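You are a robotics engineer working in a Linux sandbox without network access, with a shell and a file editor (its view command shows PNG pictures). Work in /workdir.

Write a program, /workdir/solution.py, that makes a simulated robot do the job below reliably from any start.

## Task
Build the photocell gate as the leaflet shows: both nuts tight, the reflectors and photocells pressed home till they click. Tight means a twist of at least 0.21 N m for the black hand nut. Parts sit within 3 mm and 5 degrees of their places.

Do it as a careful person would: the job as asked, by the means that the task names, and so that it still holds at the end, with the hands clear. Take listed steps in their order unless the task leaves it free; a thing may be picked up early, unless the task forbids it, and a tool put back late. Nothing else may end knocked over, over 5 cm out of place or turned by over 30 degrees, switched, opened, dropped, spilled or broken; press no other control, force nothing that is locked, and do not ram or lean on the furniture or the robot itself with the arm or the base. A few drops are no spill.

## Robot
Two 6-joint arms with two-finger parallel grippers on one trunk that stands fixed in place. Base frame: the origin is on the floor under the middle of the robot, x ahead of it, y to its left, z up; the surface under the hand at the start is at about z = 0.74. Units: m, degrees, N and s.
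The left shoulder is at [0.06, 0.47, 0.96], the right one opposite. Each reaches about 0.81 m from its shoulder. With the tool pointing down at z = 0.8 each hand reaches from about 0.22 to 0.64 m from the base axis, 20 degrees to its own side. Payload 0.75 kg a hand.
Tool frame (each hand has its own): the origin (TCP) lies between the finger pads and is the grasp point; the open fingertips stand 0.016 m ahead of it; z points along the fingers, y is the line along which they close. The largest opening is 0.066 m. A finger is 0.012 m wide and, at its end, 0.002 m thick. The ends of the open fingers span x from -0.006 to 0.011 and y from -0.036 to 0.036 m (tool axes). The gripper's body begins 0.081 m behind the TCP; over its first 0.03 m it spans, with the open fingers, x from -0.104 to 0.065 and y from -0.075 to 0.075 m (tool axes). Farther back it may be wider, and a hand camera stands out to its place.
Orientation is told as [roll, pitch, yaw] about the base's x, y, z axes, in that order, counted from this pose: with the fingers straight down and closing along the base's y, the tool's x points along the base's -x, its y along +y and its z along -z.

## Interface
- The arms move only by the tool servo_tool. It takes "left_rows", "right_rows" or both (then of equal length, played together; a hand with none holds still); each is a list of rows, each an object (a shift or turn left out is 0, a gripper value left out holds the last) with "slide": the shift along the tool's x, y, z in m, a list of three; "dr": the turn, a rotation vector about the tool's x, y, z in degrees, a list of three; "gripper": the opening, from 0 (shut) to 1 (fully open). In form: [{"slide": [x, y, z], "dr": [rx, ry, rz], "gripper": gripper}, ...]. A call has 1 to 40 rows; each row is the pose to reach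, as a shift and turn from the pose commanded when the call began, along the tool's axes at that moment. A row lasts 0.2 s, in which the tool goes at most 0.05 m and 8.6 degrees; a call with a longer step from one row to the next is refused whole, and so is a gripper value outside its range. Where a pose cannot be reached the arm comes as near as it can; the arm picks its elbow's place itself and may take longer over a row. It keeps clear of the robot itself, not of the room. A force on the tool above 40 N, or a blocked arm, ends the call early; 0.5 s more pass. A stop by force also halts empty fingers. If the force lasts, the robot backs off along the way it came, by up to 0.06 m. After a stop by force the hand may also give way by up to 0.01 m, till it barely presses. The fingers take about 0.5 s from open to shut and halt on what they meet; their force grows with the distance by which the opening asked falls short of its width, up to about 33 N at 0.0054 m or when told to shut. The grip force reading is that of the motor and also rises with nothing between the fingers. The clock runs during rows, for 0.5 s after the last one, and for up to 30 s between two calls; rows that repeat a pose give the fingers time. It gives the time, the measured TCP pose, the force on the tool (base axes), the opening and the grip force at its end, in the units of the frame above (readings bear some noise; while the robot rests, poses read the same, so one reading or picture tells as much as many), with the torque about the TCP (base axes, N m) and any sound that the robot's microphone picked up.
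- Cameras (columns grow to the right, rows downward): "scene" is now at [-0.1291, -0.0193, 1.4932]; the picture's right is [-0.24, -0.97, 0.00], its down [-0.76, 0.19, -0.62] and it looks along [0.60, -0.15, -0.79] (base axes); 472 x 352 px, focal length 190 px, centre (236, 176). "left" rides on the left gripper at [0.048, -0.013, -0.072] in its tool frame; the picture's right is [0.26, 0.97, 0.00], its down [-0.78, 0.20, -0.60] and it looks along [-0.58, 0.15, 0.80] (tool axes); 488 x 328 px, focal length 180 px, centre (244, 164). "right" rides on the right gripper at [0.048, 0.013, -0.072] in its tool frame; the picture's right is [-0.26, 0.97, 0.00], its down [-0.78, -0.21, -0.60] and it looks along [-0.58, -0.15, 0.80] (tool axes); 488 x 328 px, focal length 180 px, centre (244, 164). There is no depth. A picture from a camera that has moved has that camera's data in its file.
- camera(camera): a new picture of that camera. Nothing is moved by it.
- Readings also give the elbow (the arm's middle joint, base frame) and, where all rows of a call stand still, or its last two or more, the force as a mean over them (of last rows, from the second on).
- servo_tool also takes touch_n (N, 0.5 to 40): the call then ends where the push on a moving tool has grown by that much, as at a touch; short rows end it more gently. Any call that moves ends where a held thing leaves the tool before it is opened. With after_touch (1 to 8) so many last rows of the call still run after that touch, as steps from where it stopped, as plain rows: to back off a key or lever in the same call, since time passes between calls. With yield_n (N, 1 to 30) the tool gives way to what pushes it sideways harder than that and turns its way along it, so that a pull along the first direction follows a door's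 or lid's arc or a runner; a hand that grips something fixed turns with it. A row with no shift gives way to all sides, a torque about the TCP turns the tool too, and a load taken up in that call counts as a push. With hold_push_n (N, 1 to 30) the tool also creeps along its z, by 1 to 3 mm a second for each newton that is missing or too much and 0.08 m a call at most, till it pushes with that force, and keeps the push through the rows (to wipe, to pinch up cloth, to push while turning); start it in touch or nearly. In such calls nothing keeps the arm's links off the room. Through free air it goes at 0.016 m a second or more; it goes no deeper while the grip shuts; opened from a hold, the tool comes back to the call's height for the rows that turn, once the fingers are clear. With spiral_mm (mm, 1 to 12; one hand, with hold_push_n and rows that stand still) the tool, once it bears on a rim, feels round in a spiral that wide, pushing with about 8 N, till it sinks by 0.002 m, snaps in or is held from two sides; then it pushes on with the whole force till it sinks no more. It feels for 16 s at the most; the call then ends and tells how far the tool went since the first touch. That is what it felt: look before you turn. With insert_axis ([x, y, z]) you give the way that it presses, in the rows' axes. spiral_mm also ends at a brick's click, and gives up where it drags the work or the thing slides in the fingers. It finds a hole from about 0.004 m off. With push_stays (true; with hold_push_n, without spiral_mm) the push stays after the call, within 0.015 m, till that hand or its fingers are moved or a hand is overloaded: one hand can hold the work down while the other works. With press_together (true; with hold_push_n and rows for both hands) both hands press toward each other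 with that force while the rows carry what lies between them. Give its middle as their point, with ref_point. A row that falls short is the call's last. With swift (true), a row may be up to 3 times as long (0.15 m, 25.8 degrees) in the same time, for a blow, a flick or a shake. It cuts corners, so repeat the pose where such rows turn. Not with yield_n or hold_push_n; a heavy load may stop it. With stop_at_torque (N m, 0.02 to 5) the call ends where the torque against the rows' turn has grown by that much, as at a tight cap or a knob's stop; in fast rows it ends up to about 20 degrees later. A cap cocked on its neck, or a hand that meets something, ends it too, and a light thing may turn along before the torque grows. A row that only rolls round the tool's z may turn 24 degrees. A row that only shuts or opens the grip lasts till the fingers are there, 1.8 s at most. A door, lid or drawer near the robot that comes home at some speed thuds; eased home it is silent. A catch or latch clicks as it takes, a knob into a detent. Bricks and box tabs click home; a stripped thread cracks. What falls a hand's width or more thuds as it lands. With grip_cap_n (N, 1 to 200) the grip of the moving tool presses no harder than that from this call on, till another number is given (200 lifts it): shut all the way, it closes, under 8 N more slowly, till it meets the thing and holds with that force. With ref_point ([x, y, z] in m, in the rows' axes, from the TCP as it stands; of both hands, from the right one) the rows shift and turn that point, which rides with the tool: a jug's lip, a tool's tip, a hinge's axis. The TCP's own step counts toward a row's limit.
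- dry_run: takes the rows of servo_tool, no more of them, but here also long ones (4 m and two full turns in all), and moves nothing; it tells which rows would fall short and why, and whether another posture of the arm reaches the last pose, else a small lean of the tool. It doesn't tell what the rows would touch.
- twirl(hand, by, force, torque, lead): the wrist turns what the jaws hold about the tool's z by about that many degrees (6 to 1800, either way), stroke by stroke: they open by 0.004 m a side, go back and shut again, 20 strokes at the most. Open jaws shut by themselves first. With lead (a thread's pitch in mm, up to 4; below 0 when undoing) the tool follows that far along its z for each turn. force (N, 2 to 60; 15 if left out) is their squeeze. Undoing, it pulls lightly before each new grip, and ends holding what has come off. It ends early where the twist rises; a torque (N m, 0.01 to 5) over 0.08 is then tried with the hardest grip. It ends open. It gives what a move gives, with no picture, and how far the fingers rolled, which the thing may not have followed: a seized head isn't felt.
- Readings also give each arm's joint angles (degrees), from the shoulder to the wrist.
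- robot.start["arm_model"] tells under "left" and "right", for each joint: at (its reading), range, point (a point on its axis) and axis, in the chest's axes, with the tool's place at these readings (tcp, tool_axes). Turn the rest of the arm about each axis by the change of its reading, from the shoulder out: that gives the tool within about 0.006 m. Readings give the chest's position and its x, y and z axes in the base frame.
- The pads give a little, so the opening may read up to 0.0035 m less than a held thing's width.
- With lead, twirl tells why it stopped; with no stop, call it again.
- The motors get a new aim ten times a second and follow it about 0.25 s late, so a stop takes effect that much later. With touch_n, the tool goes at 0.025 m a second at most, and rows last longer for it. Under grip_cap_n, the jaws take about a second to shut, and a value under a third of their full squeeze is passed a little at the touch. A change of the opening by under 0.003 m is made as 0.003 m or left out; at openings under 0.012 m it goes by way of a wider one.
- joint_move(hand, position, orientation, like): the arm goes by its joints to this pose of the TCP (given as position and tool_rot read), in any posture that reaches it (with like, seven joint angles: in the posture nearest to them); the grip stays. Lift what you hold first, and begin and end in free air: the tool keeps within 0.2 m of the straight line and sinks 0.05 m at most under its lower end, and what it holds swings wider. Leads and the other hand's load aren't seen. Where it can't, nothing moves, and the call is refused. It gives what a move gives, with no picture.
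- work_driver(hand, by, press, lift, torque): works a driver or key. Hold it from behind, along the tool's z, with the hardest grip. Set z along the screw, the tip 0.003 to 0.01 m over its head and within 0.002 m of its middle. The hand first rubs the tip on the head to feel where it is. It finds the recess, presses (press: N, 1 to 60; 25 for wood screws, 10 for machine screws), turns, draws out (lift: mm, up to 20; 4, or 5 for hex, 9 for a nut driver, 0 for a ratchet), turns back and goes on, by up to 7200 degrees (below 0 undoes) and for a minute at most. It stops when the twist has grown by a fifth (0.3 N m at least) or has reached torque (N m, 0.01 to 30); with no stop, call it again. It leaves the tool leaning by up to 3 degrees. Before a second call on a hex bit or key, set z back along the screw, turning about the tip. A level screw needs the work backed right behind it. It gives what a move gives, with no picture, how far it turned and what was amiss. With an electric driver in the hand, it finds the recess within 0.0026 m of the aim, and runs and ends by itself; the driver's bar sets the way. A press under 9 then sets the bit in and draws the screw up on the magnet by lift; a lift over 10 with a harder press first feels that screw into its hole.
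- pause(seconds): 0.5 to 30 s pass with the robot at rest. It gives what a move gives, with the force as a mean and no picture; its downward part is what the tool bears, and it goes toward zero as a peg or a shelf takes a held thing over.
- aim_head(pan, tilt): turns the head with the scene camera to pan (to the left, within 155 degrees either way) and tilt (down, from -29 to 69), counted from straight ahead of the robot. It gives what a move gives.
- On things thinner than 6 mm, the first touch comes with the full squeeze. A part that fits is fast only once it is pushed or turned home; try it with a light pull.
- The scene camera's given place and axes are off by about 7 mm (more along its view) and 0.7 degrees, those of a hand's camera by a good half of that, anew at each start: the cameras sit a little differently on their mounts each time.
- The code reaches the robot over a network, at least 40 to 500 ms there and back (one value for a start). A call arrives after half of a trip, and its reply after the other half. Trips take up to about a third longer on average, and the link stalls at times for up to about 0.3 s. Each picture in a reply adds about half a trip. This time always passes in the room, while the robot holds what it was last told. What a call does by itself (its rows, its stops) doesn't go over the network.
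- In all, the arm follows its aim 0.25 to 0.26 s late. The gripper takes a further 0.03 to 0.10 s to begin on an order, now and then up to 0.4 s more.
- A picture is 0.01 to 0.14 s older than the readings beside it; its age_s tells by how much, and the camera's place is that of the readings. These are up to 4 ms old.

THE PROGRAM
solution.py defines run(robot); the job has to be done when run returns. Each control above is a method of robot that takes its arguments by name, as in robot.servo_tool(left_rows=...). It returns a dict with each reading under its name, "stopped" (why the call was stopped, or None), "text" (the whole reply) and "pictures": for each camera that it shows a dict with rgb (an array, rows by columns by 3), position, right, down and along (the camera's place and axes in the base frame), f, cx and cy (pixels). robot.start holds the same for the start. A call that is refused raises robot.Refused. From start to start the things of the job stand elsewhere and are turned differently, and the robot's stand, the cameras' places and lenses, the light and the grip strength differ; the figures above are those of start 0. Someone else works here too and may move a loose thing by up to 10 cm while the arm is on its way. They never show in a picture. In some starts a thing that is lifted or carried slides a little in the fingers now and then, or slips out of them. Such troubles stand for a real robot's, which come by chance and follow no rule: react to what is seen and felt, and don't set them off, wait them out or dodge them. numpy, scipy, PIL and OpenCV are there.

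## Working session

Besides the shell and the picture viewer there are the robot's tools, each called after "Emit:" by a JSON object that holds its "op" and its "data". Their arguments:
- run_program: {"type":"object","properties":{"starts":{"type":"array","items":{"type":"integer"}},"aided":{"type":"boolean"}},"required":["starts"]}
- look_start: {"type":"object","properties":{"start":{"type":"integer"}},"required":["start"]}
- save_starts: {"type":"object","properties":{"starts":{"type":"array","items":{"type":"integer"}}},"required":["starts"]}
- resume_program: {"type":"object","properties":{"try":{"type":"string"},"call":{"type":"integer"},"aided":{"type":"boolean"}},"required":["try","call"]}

Start 0 reads:
time: 0.0
left_position: [0.3355, 0.109, 0.9889]
left_tool_rot: [1.1, 0.8, -0.2]
left_ft_force: [-0.4, 0.5, -0.4]
left_torque: [-0.05, 0.03, 0.02]
left_gripper_width: 0.066
left_grasp_force: 0.1
left_joint angles: [52.7, 20.5, 0.0, 75.6, 0.0, 85.3, 52.4]
left_elbow: [0.158, 0.342, 1.22]
right_position: [0.354, -0.2217, 1.0565]
right_tool_rot: [-0.8, 0.9, 0.1]
right_ft_force: [1.6, 0.7, -0.7]
right_torque: [0.04, -0.03, -0.02]
right_gripper_width: 0.066
right_grasp_force: 0.1
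right_joint angles: [40.2, 5.7, 0.0, 83.6, 0.0, 91.9, 40.0]
right_elbow: [0.1282, -0.4129, 1.2529]
chest position: [-0.0001, 0.0, 0.9603]
chest axes: [[1.0, -0.0002, 0.0], [0.0002, 1.0, 0.0], [0.0, 0.0, 1.0]]
head pan, tilt: [-13.9, 51.9]
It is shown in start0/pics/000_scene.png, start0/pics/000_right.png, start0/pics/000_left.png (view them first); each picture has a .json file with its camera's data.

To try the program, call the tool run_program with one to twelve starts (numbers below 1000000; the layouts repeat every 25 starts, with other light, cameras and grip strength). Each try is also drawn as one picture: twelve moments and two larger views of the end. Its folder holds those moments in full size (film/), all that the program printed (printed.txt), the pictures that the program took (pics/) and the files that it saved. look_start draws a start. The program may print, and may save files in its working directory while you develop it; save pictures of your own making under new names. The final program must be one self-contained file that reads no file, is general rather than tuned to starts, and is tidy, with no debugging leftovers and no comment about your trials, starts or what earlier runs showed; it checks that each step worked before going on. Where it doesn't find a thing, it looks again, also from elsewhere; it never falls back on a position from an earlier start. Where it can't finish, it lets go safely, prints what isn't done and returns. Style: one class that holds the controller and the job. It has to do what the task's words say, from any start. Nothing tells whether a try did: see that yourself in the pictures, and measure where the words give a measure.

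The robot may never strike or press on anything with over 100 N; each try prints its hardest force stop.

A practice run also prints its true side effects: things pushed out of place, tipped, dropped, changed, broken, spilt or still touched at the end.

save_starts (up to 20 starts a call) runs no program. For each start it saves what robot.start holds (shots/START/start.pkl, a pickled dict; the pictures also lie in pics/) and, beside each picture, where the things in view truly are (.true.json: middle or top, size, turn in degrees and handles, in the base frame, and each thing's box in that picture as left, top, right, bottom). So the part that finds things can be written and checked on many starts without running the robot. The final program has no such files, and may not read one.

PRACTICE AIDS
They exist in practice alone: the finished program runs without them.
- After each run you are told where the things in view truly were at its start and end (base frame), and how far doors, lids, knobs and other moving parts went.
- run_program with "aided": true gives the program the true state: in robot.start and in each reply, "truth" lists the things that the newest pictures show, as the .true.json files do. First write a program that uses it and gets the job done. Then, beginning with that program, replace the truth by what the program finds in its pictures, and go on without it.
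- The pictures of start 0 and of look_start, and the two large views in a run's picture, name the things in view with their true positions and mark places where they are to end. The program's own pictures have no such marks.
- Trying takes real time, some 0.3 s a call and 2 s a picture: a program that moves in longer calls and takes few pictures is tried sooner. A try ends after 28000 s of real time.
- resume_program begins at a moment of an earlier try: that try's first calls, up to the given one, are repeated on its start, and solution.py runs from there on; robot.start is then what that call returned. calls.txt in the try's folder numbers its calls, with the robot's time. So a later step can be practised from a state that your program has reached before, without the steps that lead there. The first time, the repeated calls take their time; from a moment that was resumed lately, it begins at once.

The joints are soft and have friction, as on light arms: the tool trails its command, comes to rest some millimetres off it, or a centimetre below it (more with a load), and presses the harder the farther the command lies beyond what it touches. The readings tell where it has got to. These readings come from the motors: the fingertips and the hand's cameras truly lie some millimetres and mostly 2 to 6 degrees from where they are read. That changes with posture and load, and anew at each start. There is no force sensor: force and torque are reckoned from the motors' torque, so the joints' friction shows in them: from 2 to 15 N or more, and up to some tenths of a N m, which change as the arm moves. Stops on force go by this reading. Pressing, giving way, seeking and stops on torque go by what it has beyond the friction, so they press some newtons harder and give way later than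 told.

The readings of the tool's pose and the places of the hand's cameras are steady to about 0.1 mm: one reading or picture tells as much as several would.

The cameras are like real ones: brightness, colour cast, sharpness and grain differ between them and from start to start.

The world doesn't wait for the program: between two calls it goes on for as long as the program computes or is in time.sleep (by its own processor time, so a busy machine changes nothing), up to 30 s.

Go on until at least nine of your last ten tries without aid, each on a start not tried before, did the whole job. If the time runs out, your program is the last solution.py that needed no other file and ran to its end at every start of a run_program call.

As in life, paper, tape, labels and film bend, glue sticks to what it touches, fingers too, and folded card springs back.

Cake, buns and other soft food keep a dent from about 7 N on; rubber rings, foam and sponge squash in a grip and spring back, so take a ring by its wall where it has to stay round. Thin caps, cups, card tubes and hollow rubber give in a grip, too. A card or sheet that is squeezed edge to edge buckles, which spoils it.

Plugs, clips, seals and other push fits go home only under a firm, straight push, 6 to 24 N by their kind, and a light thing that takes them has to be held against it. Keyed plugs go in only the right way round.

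```bash
cd /workdir; ls -laR . | head -50; nproc; free -g; python3 -c "import numpy, scipy, cv2, PIL; print(numpy.__version__, scipy.__version__, cv2.__version__, PIL.__version__)"; cat start0/pics/*.json
```

```text
.:
total 16
drwxr-xr-x  4 agent agent 4096 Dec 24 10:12 .
drwxr-xr-x 22 root  root  4096 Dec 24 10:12 ..
drwxr-xr-x  2 agent agent 4096 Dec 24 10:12 pics
drwxr-xr-x  3 agent agent 4096 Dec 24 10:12 start0

./pics:
total 8
drwxr-xr-x 2 agent agent 4096 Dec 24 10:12 .
drwxr-xr-x 4 agent agent 4096 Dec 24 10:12 ..

./start0:
total 12
drwxr-xr-x 3 agent agent 4096 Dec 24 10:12 .
drwxr-xr-x 4 agent agent 4096 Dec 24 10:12 ..
drwxr-xr-x 2 agent agent 4096 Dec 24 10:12 pics

./start0/pics:
total 680
drwxr-xr-x 2 agent agent   4096 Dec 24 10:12 .
drwxr-xr-x 3 agent agent   4096 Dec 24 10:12 ..
-rw-r--r-- 1 agent agent    197 Jan  1  1970 000_left.json
-rw-r--r-- 1 agent agent 219439 Jan  1  1970 000_left.png
-rw-r--r-- 1 agent agent    201 Jan  1  1970 000_right.json
-rw-r--r-- 1 agent agent 216696 Jan  1  1970 000_right.png
-rw-r--r-- 1 agent agent    201 Jan  1  1970 000_scene.json
-rw-r--r-- 1 agent agent 234992 Jan  1  1970 000_scene.png
2
               total        used        free      shared  buff/cache   available
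Mem:               3           0           3           0           0           3
Swap:              0           0           0
2.3.5 1.16.1 4.12.0 12.3.0
{"position": [0.2886, 0.0962, 1.061], "right": [-0.2496, 0.9681, 0.0229], "down": [0.7852, 0.1885, 0.5898], "along": [0.5666, 0.1651, -0.8072], "f": 180.2, "cx": 244.0, "cy": 164.0, "age_s": 0.123}{"position": [0.3068, -0.2077, 1.1298], "right": [0.2549, 0.9668, -0.0172], "down": [0.7852, -0.1966, 0.5871], "along": [0.5642, -0.1632, -0.8093], "f": 180.2, "cx": 244.0, "cy": 164.0, "age_s": 0.112}{"position": [-0.1291, -0.0193, 1.4932], "right": [-0.2402, -0.9707, 0.0], "down": [-0.7641, 0.1891, -0.6167], "along": [0.5987, -0.1482, -0.7872], "f": 190.3, "cx": 236.0, "cy": 176.0, "age_s": 0.111}
```

View /workdir/start0/pics/000_scene.png

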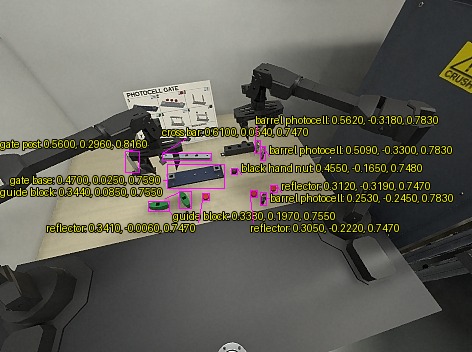

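View /workdir/start0/pics/000_right.png

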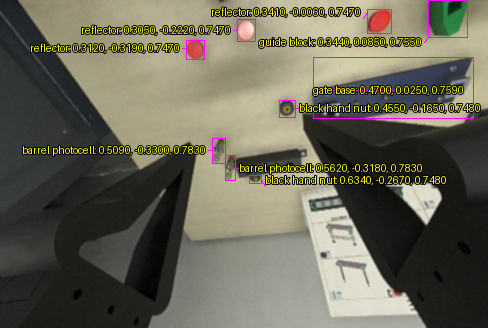

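View /workdir/start0/pics/000_left.png

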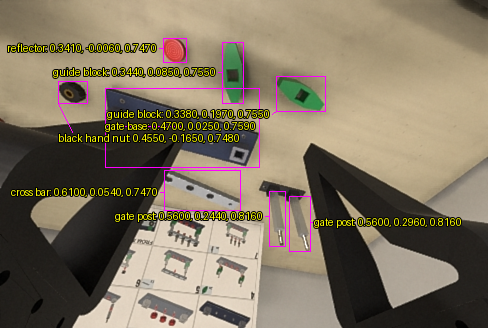

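Emit:
{"op": "save_starts", "data": {"starts": [0,1,2,3,4,5,6,7,8,9,10,11,12,13,14,15,16,17,18,19]}}

```text
shots/0: start.pkl, pics/000_scene.true.json, pics/000_right.true.json, pics/000_left.true.json
shots/1: start.pkl, pics/000_scene.true.json, pics/000_right.true.json, pics/000_left.true.json
shots/2: start.pkl, pics/000_scene.true.json, pics/000_right.true.json, pics/000_left.true.json
shots/3: start.pkl, pics/000_scene.true.json, pics/000_right.true.json, pics/000_left.true.json
shots/4: start.pkl, pics/000_scene.true.json, pics/000_right.true.json, pics/000_left.true.json
shots/5: start.pkl, pics/000_scene.true.json, pics/000_right.true.json, pics/000_left.true.json
shots/6: start.pkl, pics/000_scene.true.json, pics/000_right.true.json, pics/000_left.true.json
shots/7: start.pkl, pics/000_scene.true.json, pics/000_right.true.json, pics/000_left.true.json
shots/8: start.pkl, pics/000_scene.true.json, pics/000_right.true.json, pics/000_left.true.json
shots/9: start.pkl, pics/000_scene.true.json, pics/000_right.true.json, pics/000_left.true.json
shots/10: start.pkl, pics/000_scene.true.json, pics/000_right.true.json, pics/000_left.true.json
shots/11: start.pkl, pics/000_scene.true.json, pics/000_right.true.json, pics/000_left.true.json
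shots/12: start.pkl, pics/000_scene.true.json, pics/000_right.true.json, pics/000_left.true.json
shots/13: start.pkl, pics/000_scene.true.json, pics/000_right.true.json, pics/000_left.true.json
shots/14: start.pkl, pics/000_scene.true.json, pics/000_right.true.json, pics/000_left.true.json
shots/15: start.pkl, pics/000_scene.true.json, pics/000_right.true.json, pics/000_left.true.json
shots/16: start.pkl, pics/000_scene.true.json, pics/000_right.true.json, pics/000_left.true.json
shots/17: start.pkl, pics/000_scene.true.json, pics/000_right.true.json, pics/000_left.true.json
shots/18: start.pkl, pics/000_scene.true.json, pics/000_right.true.json, pics/000_left.true.json
shots/19: start.pkl, pics/000_scene.true.json, pics/000_right.true.json, pics/000_left.true.json
```

Emit:
{"op": "look_start", "data": {"start": 1}}

```text
time: 0.0
left_position: [0.3443, 0.0796, 1.0116]
left_tool_rot: [1.1, 0.8, -0.3]
left_ft_force: [0.1, -0.7, -0.4]
left_torque: [0.05, 0.01, 0.04]
left_gripper_width: 0.066
left_grasp_force: 0.0
left_joint angles: [53.9, 26.6, 0.0, 61.5, 0.0, 93.3, 53.6]
left_elbow: [0.171, 0.3181, 1.2009]
right_position: [0.3128, -0.1644, 1.0535]
right_tool_rot: [-0.8, 0.8, 0.2]
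right_ft_force: [0.5, 0.3, 0.1]
right_torque: [-0.01, 0.01, 0.0]
right_gripper_width: 0.066
right_grasp_force: 0.1
right_joint angles: [50.3, 8.0, 0.0, 81.1, 0.1, 92.1, 50.0]
right_elbow: [0.124, -0.392, 1.2492]
chest position: [0.0001, 0.0001, 0.96]
chest axes: [[1.0, -0.0002, 0.0], [0.0002, 1.0, 0.0], [0.0, 0.0, 1.0]]
head pan, tilt: [-7.1, 46.6]
pictures: runs/002_start1/pics/000_scene.png, runs/002_start1/pics/000_right.png, runs/002_start1/pics/000_left.png
```

```bash
cd /workdir; ls -R shots/0; cat shots/0/pics/000_scene.true.json; echo; cat shots/0/pics/000_left.true.json; python3 -c "
import pickle,pprint
d=pickle.load(open('shots/0/start.pkl','rb'))
for k,v in d.items():
    if k=='pictures':
        for c,p in v.items():
            print(c,{a:(b.shape if a=='rgb' else b) for a,b in p.items()})
    else: print(k, pprint.pformat(v,width=200))
"
```

```text
shots/0:
pics
start.pkl

shots/0/pics:
000_left.json
000_left.png
000_left.true.json
000_right.json
000_right.png
000_right.true.json
000_scene.json
000_scene.png
000_scene.true.json
{"time_s": 0.0, "things": [{"name": "gate base", "centre": [0.47, 0.025, 0.759], "size": [0.27, 0.08, 0.038], "yaw": -90.0, "tilt": 0, "foot_top_z": [0.74, 0.778], "box": [167, 164, 224, 188]}, {"name": "gate post", "centre": [0.56, 0.296, 0.816], "size": [0.015, 0.015, 0.143], "yaw": -90.0, "tilt": 0, "foot_top_z": [0.745, 0.888], "box": [125, 151, 139, 172]}, {"name": "guide block", "centre": [0.344, 0.085, 0.755], "size": [0.028, 0.08, 0.03], "yaw": 110.0, "tilt": 0, "foot_top_z": [0.74, 0.77], "box": [179, 191, 191, 208]}, {"name": "gate post", "centre": [0.56, 0.244, 0.816], "size": [0.015, 0.015, 0.143], "yaw": -90.0, "tilt": 0, "foot_top_z": [0.745, 0.888]}, {"name": "guide block", "centre": [0.338, 0.197, 0.755], "size":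 [0.028, 0.08, 0.03], "yaw": 171.0, "tilt": 0, "foot_top_z": [0.74, 0.77], "box": [148, 201, 169, 211]}, {"name": "cross bar", "centre": [0.61, 0.054, 0.747], "size": [0.252, 0.032, 0.015], "yaw": 77.0, "tilt": 0, "foot_top_z": [0.74, 0.755], "box": [162, 153, 211, 160]}, {"name": "black hand nut", "centre": [0.634, -0.267, 0.748], "size": [0.03, 0.03, 0.017], "yaw": -156.0, "tilt": 0, "foot_top_z": [0.74, 0.757]}, {"name": "black hand nut", "centre": [0.455, -0.165, 0.748], "size": [0.03, 0.03, 0.017], "yaw": -64.0, "tilt": 0, "foot_top_z": [0.74, 0.757], "box": [231, 168, 237, 174]}, {"name": "barrel photocell", "centre": [0.253, -0.245, 0.783], "size": [0.025, 0.025, 0.085], "yaw": 68.0, "tilt": 0, "foot_top_z": [0.74, 0.825], "box": [260, 192, 266, 205]}, {"name": "reflector", "centre": [0.305, -0.222, 0.747], "size": [0.03, 0.03, 0.014], "yaw": -148.0, "tilt": 0, "foot_top_z": [0.74, 0.754], "box": [250, 190, 257, 197]}, {"name": "barrel photocell", "centre": [0.509, -0.33, 0.783], "size": [0.025, 0.025, 0.085], "yaw": 133.0, "tilt": 0, "foot_top_z": [0.74, 0.825], "box": [260, 146, 265, 160]}, {"name": "reflector", "centre": [0.312, -0.319, 0.747], "size": [0.03, 0.03, 0.014], "yaw": -96.0, "tilt": 0, "foot_top_z": [0.74, 0.754], "box": [270, 185, 277, 192]}, {"name": "barrel photocell", "centre": [0.562, -0.318, 0.783], "size": [0.025, 0.025, 0.085], "yaw": -153.0, "tilt": 0, "foot_top_z": [0.74, 0.825], "box": [255, 140, 260, 153]}, {"name": "reflector", "centre": [0.341, -0.006, 0.747], "size": [0.03, 0.03, 0.014], "yaw": -111.0, "tilt": 0, "foot_top_z": [0.74, 0.754], "box": [202, 193, 209, 200]}]}
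{"time_s": 0.0, "things": [{"name": "gate base", "centre": [0.47, 0.025, 0.759], "size": [0.27, 0.08, 0.038], "yaw": -90.0, "tilt": 0, "foot_top_z": [0.74, 0.778], "box": [105, 88, 259, 167]}, {"name": "gate post", "centre": [0.56, 0.296, 0.816], "size": [0.015, 0.015, 0.143], "yaw": -90.0, "tilt": 0, "foot_top_z": [0.745, 0.888], "box": [289, 196, 310, 251]}, {"name": "guide block", "centre": [0.344, 0.085, 0.755], "size": [0.028, 0.08, 0.03], "yaw": 110.0, "tilt": 0, "foot_top_z": [0.74, 0.77], "box": [222, 42, 243, 103]}, {"name": "gate post", "centre": [0.56, 0.244, 0.816], "size": [0.015, 0.015, 0.143], "yaw": -90.0, "tilt": 0, "foot_top_z": [0.745, 0.888], "box": [269, 191, 285, 246]}, {"name": "guide block", "centre": [0.338, 0.197, 0.755], "size": [0.028, 0.08, 0.03], "yaw": 171.0, "tilt": 0, "foot_top_z": [0.74, 0.77], "box": [276, 76, 325, 111]}, {"name": "cross bar", "centre": [0.61, 0.054, 0.747], "size": [0.252, 0.032, 0.015], "yaw": 77.0, "tilt": 0, "foot_top_z": [0.74, 0.755], "box": [164, 170, 240, 210]}, {"name": "black hand nut", "centre": [0.634, -0.267, 0.748], "size": [0.03, 0.03, 0.017], "yaw": -156.0, "tilt": 0, "foot_top_z": [0.74, 0.757]}, {"name": "black hand nut", "centre": [0.455, -0.165, 0.748], "size": [0.03, 0.03, 0.017], "yaw": -64.0, "tilt": 0, "foot_top_z": [0.74, 0.757], "box": [58, 81, 87, 103]}, {"name": "barrel photocell", "centre": [0.253, -0.245, 0.783], "size": [0.025, 0.025, 0.085], "yaw": 68.0, "tilt": 0, "foot_top_z": [0.74, 0.825]}, {"name": "reflector", "centre": [0.305, -0.222, 0.747], "size": [0.03, 0.03, 0.014], "yaw": -148.0, "tilt": 0, "foot_top_z": [0.74, 0.754]}, {"name": "barrel photocell", "centre": [0.509, -0.33, 0.783], "size": [0.025, 0.025, 0.085], "yaw": 133.0, "tilt": 0, "foot_top_z": [0.74, 0.825]}, {"name": "reflector",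 "centre": [0.312, -0.319, 0.747], "size": [0.03, 0.03, 0.014], "yaw": -96.0, "tilt": 0, "foot_top_z": [0.74, 0.754]}, {"name": "barrel photocell", "centre": [0.562, -0.318, 0.783], "size": [0.025, 0.025, 0.085], "yaw": -153.0, "tilt": 0, "foot_top_z": [0.74, 0.825]}, {"name": "reflector", "centre": [0.341, -0.006, 0.747], "size": [0.03, 0.03, 0.014], "yaw": -111.0, "tilt": 0, "foot_top_z": [0.74, 0.754], "box": [163, 38, 186, 62]}]}stopped None
text ('time: 0.0\n'
 'left_position: [0.3355, 0.109, 0.9889]\n'
 'left_tool_rot: [1.1, 0.8, -0.2]\n'
 'left_ft_force: [-0.4, 0.5, -0.4]\n'
 'left_torque: [-0.05, 0.03, 0.02]\n'
 'left_gripper_width: 0.066\n'
 'left_grasp_force: 0.1\n'
 'left_joint angles: [52.7, 20.5, 0.0, 75.6, 0.0, 85.3, 52.4]\n'
 'left_elbow: [0.158, 0.342, 1.22]\n'
 'right_position: [0.354, -0.2217, 1.0565]\n'
 'right_tool_rot: [-0.8, 0.9, 0.1]\n'
 'right_ft_force: [1.6, 0.7, -0.7]\n'
 'right_torque: [0.04, -0.03, -0.02]\n'
 'right_gripper_width: 0.066\n'
 'right_grasp_force: 0.1\n'
 'right_joint angles: [40.2, 5.7, 0.0, 83.6, 0.0, 91.9, 40.0]\n'
 'right_elbow: [0.1282, -0.4129, 1.2529]\n'
 'chest position: [-0.0001, 0.0, 0.9603]\n'
 'chest axes: [[1.0, -0.0002, 0.0], [0.0002, 1.0, 0.0], [0.0, 0.0, 1.0]]\n'
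 'head pan, tilt: [-13.9, 51.9]')
time 0.0
left_position [0.3355, 0.109, 0.9889]
left_tool_rot [1.1, 0.8, -0.2]
left_ft_force [-0.4, 0.5, -0.4]
left_torque [-0.05, 0.03, 0.02]
left_gripper_width 0.066
left_grasp_force 0.1
left_joint angles [52.7, 20.5, 0.0, 75.6, 0.0, 85.3, 52.4]
left_elbow [0.158, 0.342, 1.22]
right_position [0.354, -0.2217, 1.0565]
right_tool_rot [-0.8, 0.9, 0.1]
right_ft_force [1.6, 0.7, -0.7]
right_torque [0.04, -0.03, -0.02]
right_gripper_width 0.066
right_grasp_force 0.1
right_joint angles [40.2, 5.7, 0.0, 83.6, 0.0, 91.9, 40.0]
right_elbow [0.1282, -0.4129, 1.2529]
chest position [-0.0001, 0.0, 0.9603]
chest axes [[1.0, -0.0002, 0.0], [0.0002, 1.0, 0.0], [0.0, 0.0, 1.0]]
head pan, tilt [-13.9, 51.9]
scene {'position': array([-0.1291, -0.0193,  1.4932]), 'right': array([-0.2402, -0.9707,  0.    ]), 'down': array([-0.7641,  0.1891, -0.6167]), 'along': array([ 0.5987, -0.1482, -0.7872]), 'f': 190.3, 'cx': 236.0, 'cy': 176.0, 'age_s': 0.111, 'rgb': (352, 472, 3)}
right {'position': array([ 0.3068, -0.2077,  1.1298]), 'right': array([ 0.2549,  0.9668, -0.0172]), 'down': array([ 0.7852, -0.1966,  0.5871]), 'along': array([ 0.5642, -0.1632, -0.8093]), 'f': 180.2, 'cx': 244.0, 'cy': 164.0, 'age_s': 0.112, 'rgb': (328, 488, 3)}
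left {'position': array([0.2886, 0.0962, 1.061 ]), 'right': array([-0.2496,  0.9681,  0.0229]), 'down': array([0.7852, 0.1885, 0.5898]), 'along': array([ 0.5666,  0.1651, -0.8072]), 'f': 180.2, 'cx': 244.0, 'cy': 164.0, 'age_s': 0.123, 'rgb': (328, 488, 3)}
arm_model {'left': {'at': [52.66, 20.45, 0.0, 75.61, -0.04, 85.35, 52.37],
          'axis': [[0.0, 0.0, -1.0], [0.795, 0.6066, 0.0], [0.0, 0.0, 0.0], [0.795, 0.6066, 0.0], [-0.6032, 0.7906, 0.1056], [0.7951, 0.6065, 0.0007], [0.0143, -0.0199, 0.9997]],
          'point': [[0.06, 0.47, -0.048], [0.06, 0.47, 0.0], [0.06, 0.47, 0.0], [0.1574, 0.3423, 0.2603], [0.2781, 0.1842, 0.2392], [0.3384, 0.1051, 0.2286], [0.3369, 0.1072, 0.1239]],
          'range': [[-175.0, 175.0], [-104.0, 70.0], [0.0, 0.0], [2.0, 178.0], [-175.0, 175.0], [-105.0, 126.0], [-175.0, 175.0]],
          'slides': [False, False, False, False, False, False, False],
          'tcp': [0.3356, 0.1091, 0.0289],
          'tool_axes': [[-0.9999, 0.0041, 0.0136], [0.0044, 0.9998, 0.0199], [-0.0135, 0.0199, -0.9997]]},
 'right': {'at': [40.18, 5.69, 0.0, 83.64, 0.01, 91.88, 39.97],
           'axis': [[0.0, 0.0, 1.0], [-0.6452, 0.764, 0.0], [0.0, 0.0, 0.0], [-0.6452, 0.764, 0.0], [0.764, 0.6452, 0.0118], [-0.6452, 0.764, 0.0002], [-0.0163, -0.0135, -0.9998]],
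           'point': [[0.06, -0.47, -0.048], [0.06, -0.47, 0.0], [0.06, -0.47, 0.0], [0.128, -0.4126, 0.2926], [0.2808, -0.2836, 0.295], [0.3572, -0.219, 0.2962], [0.3555, -0.2205, 0.1914]],
           'range': [[-175.0, 175.0], [-104.0, 70.0], [0.0, 0.0], [2.0, 178.0], [-175.0, 175.0], [-105.0, 126.0], [-175.0, 175.0]],
           'slides': [False, False, False, False, False, False, False],
           'tcp': [0.354, -0.2217, 0.0965],
           'tool_axes': [[-0.9999, -0.0028, 0.0155], [-0.003, 0.9999, -0.0134], [-0.0155, -0.0135, -0.9998]]}}
```

View /workdir/runs/002_start1/pics/000_scene.png

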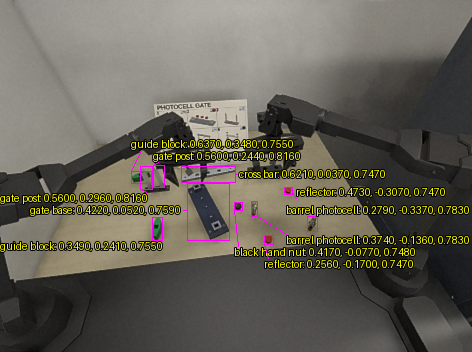

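Emit:
{"op": "save_starts", "data": {"starts": [20,21,22,23,24,25,26,27,28,29,30,31,32,33,34,35,36,37,38,39]}}

```text
shots/20: start.pkl, pics/000_scene.true.json, pics/000_right.true.json, pics/000_left.true.json
shots/21: start.pkl, pics/000_scene.true.json, pics/000_right.true.json, pics/000_left.true.json
shots/22: start.pkl, pics/000_scene.true.json, pics/000_right.true.json, pics/000_left.true.json
shots/23: start.pkl, pics/000_scene.true.json, pics/000_right.true.json, pics/000_left.true.json
shots/24: start.pkl, pics/000_scene.true.json, pics/000_right.true.json, pics/000_left.true.json
shots/25: start.pkl, pics/000_scene.true.json, pics/000_right.true.json, pics/000_left.true.json
shots/26: start.pkl, pics/000_scene.true.json, pics/000_right.true.json, pics/000_left.true.json
shots/27: start.pkl, pics/000_scene.true.json, pics/000_right.true.json, pics/000_left.true.json
shots/28: start.pkl, pics/000_scene.true.json, pics/000_right.true.json, pics/000_left.true.json
shots/29: start.pkl, pics/000_scene.true.json, pics/000_right.true.json, pics/000_left.true.json
shots/30: start.pkl, pics/000_scene.true.json, pics/000_right.true.json, pics/000_left.true.json
shots/31: start.pkl, pics/000_scene.true.json, pics/000_right.true.json, pics/000_left.true.json
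shots/32: start.pkl, pics/000_scene.true.json, pics/000_right.true.json, pics/000_left.true.json
shots/33: start.pkl, pics/000_scene.true.json, pics/000_right.true.json, pics/000_left.true.json
shots/34: start.pkl, pics/000_scene.true.json, pics/000_right.true.json, pics/000_left.true.json
shots/35: start.pkl, pics/000_scene.true.json, pics/000_right.true.json, pics/000_left.true.json
shots/36: start.pkl, pics/000_scene.true.json, pics/000_right.true.json, pics/000_left.true.json
shots/37: start.pkl, pics/000_scene.true.json, pics/000_right.true.json, pics/000_left.true.json
shots/38: start.pkl, pics/000_scene.true.json, pics/000_right.true.json, pics/000_left.true.json
shots/39: start.pkl, pics/000_scene.true.json, pics/000_right.true.json, pics/000_left.true.json
```

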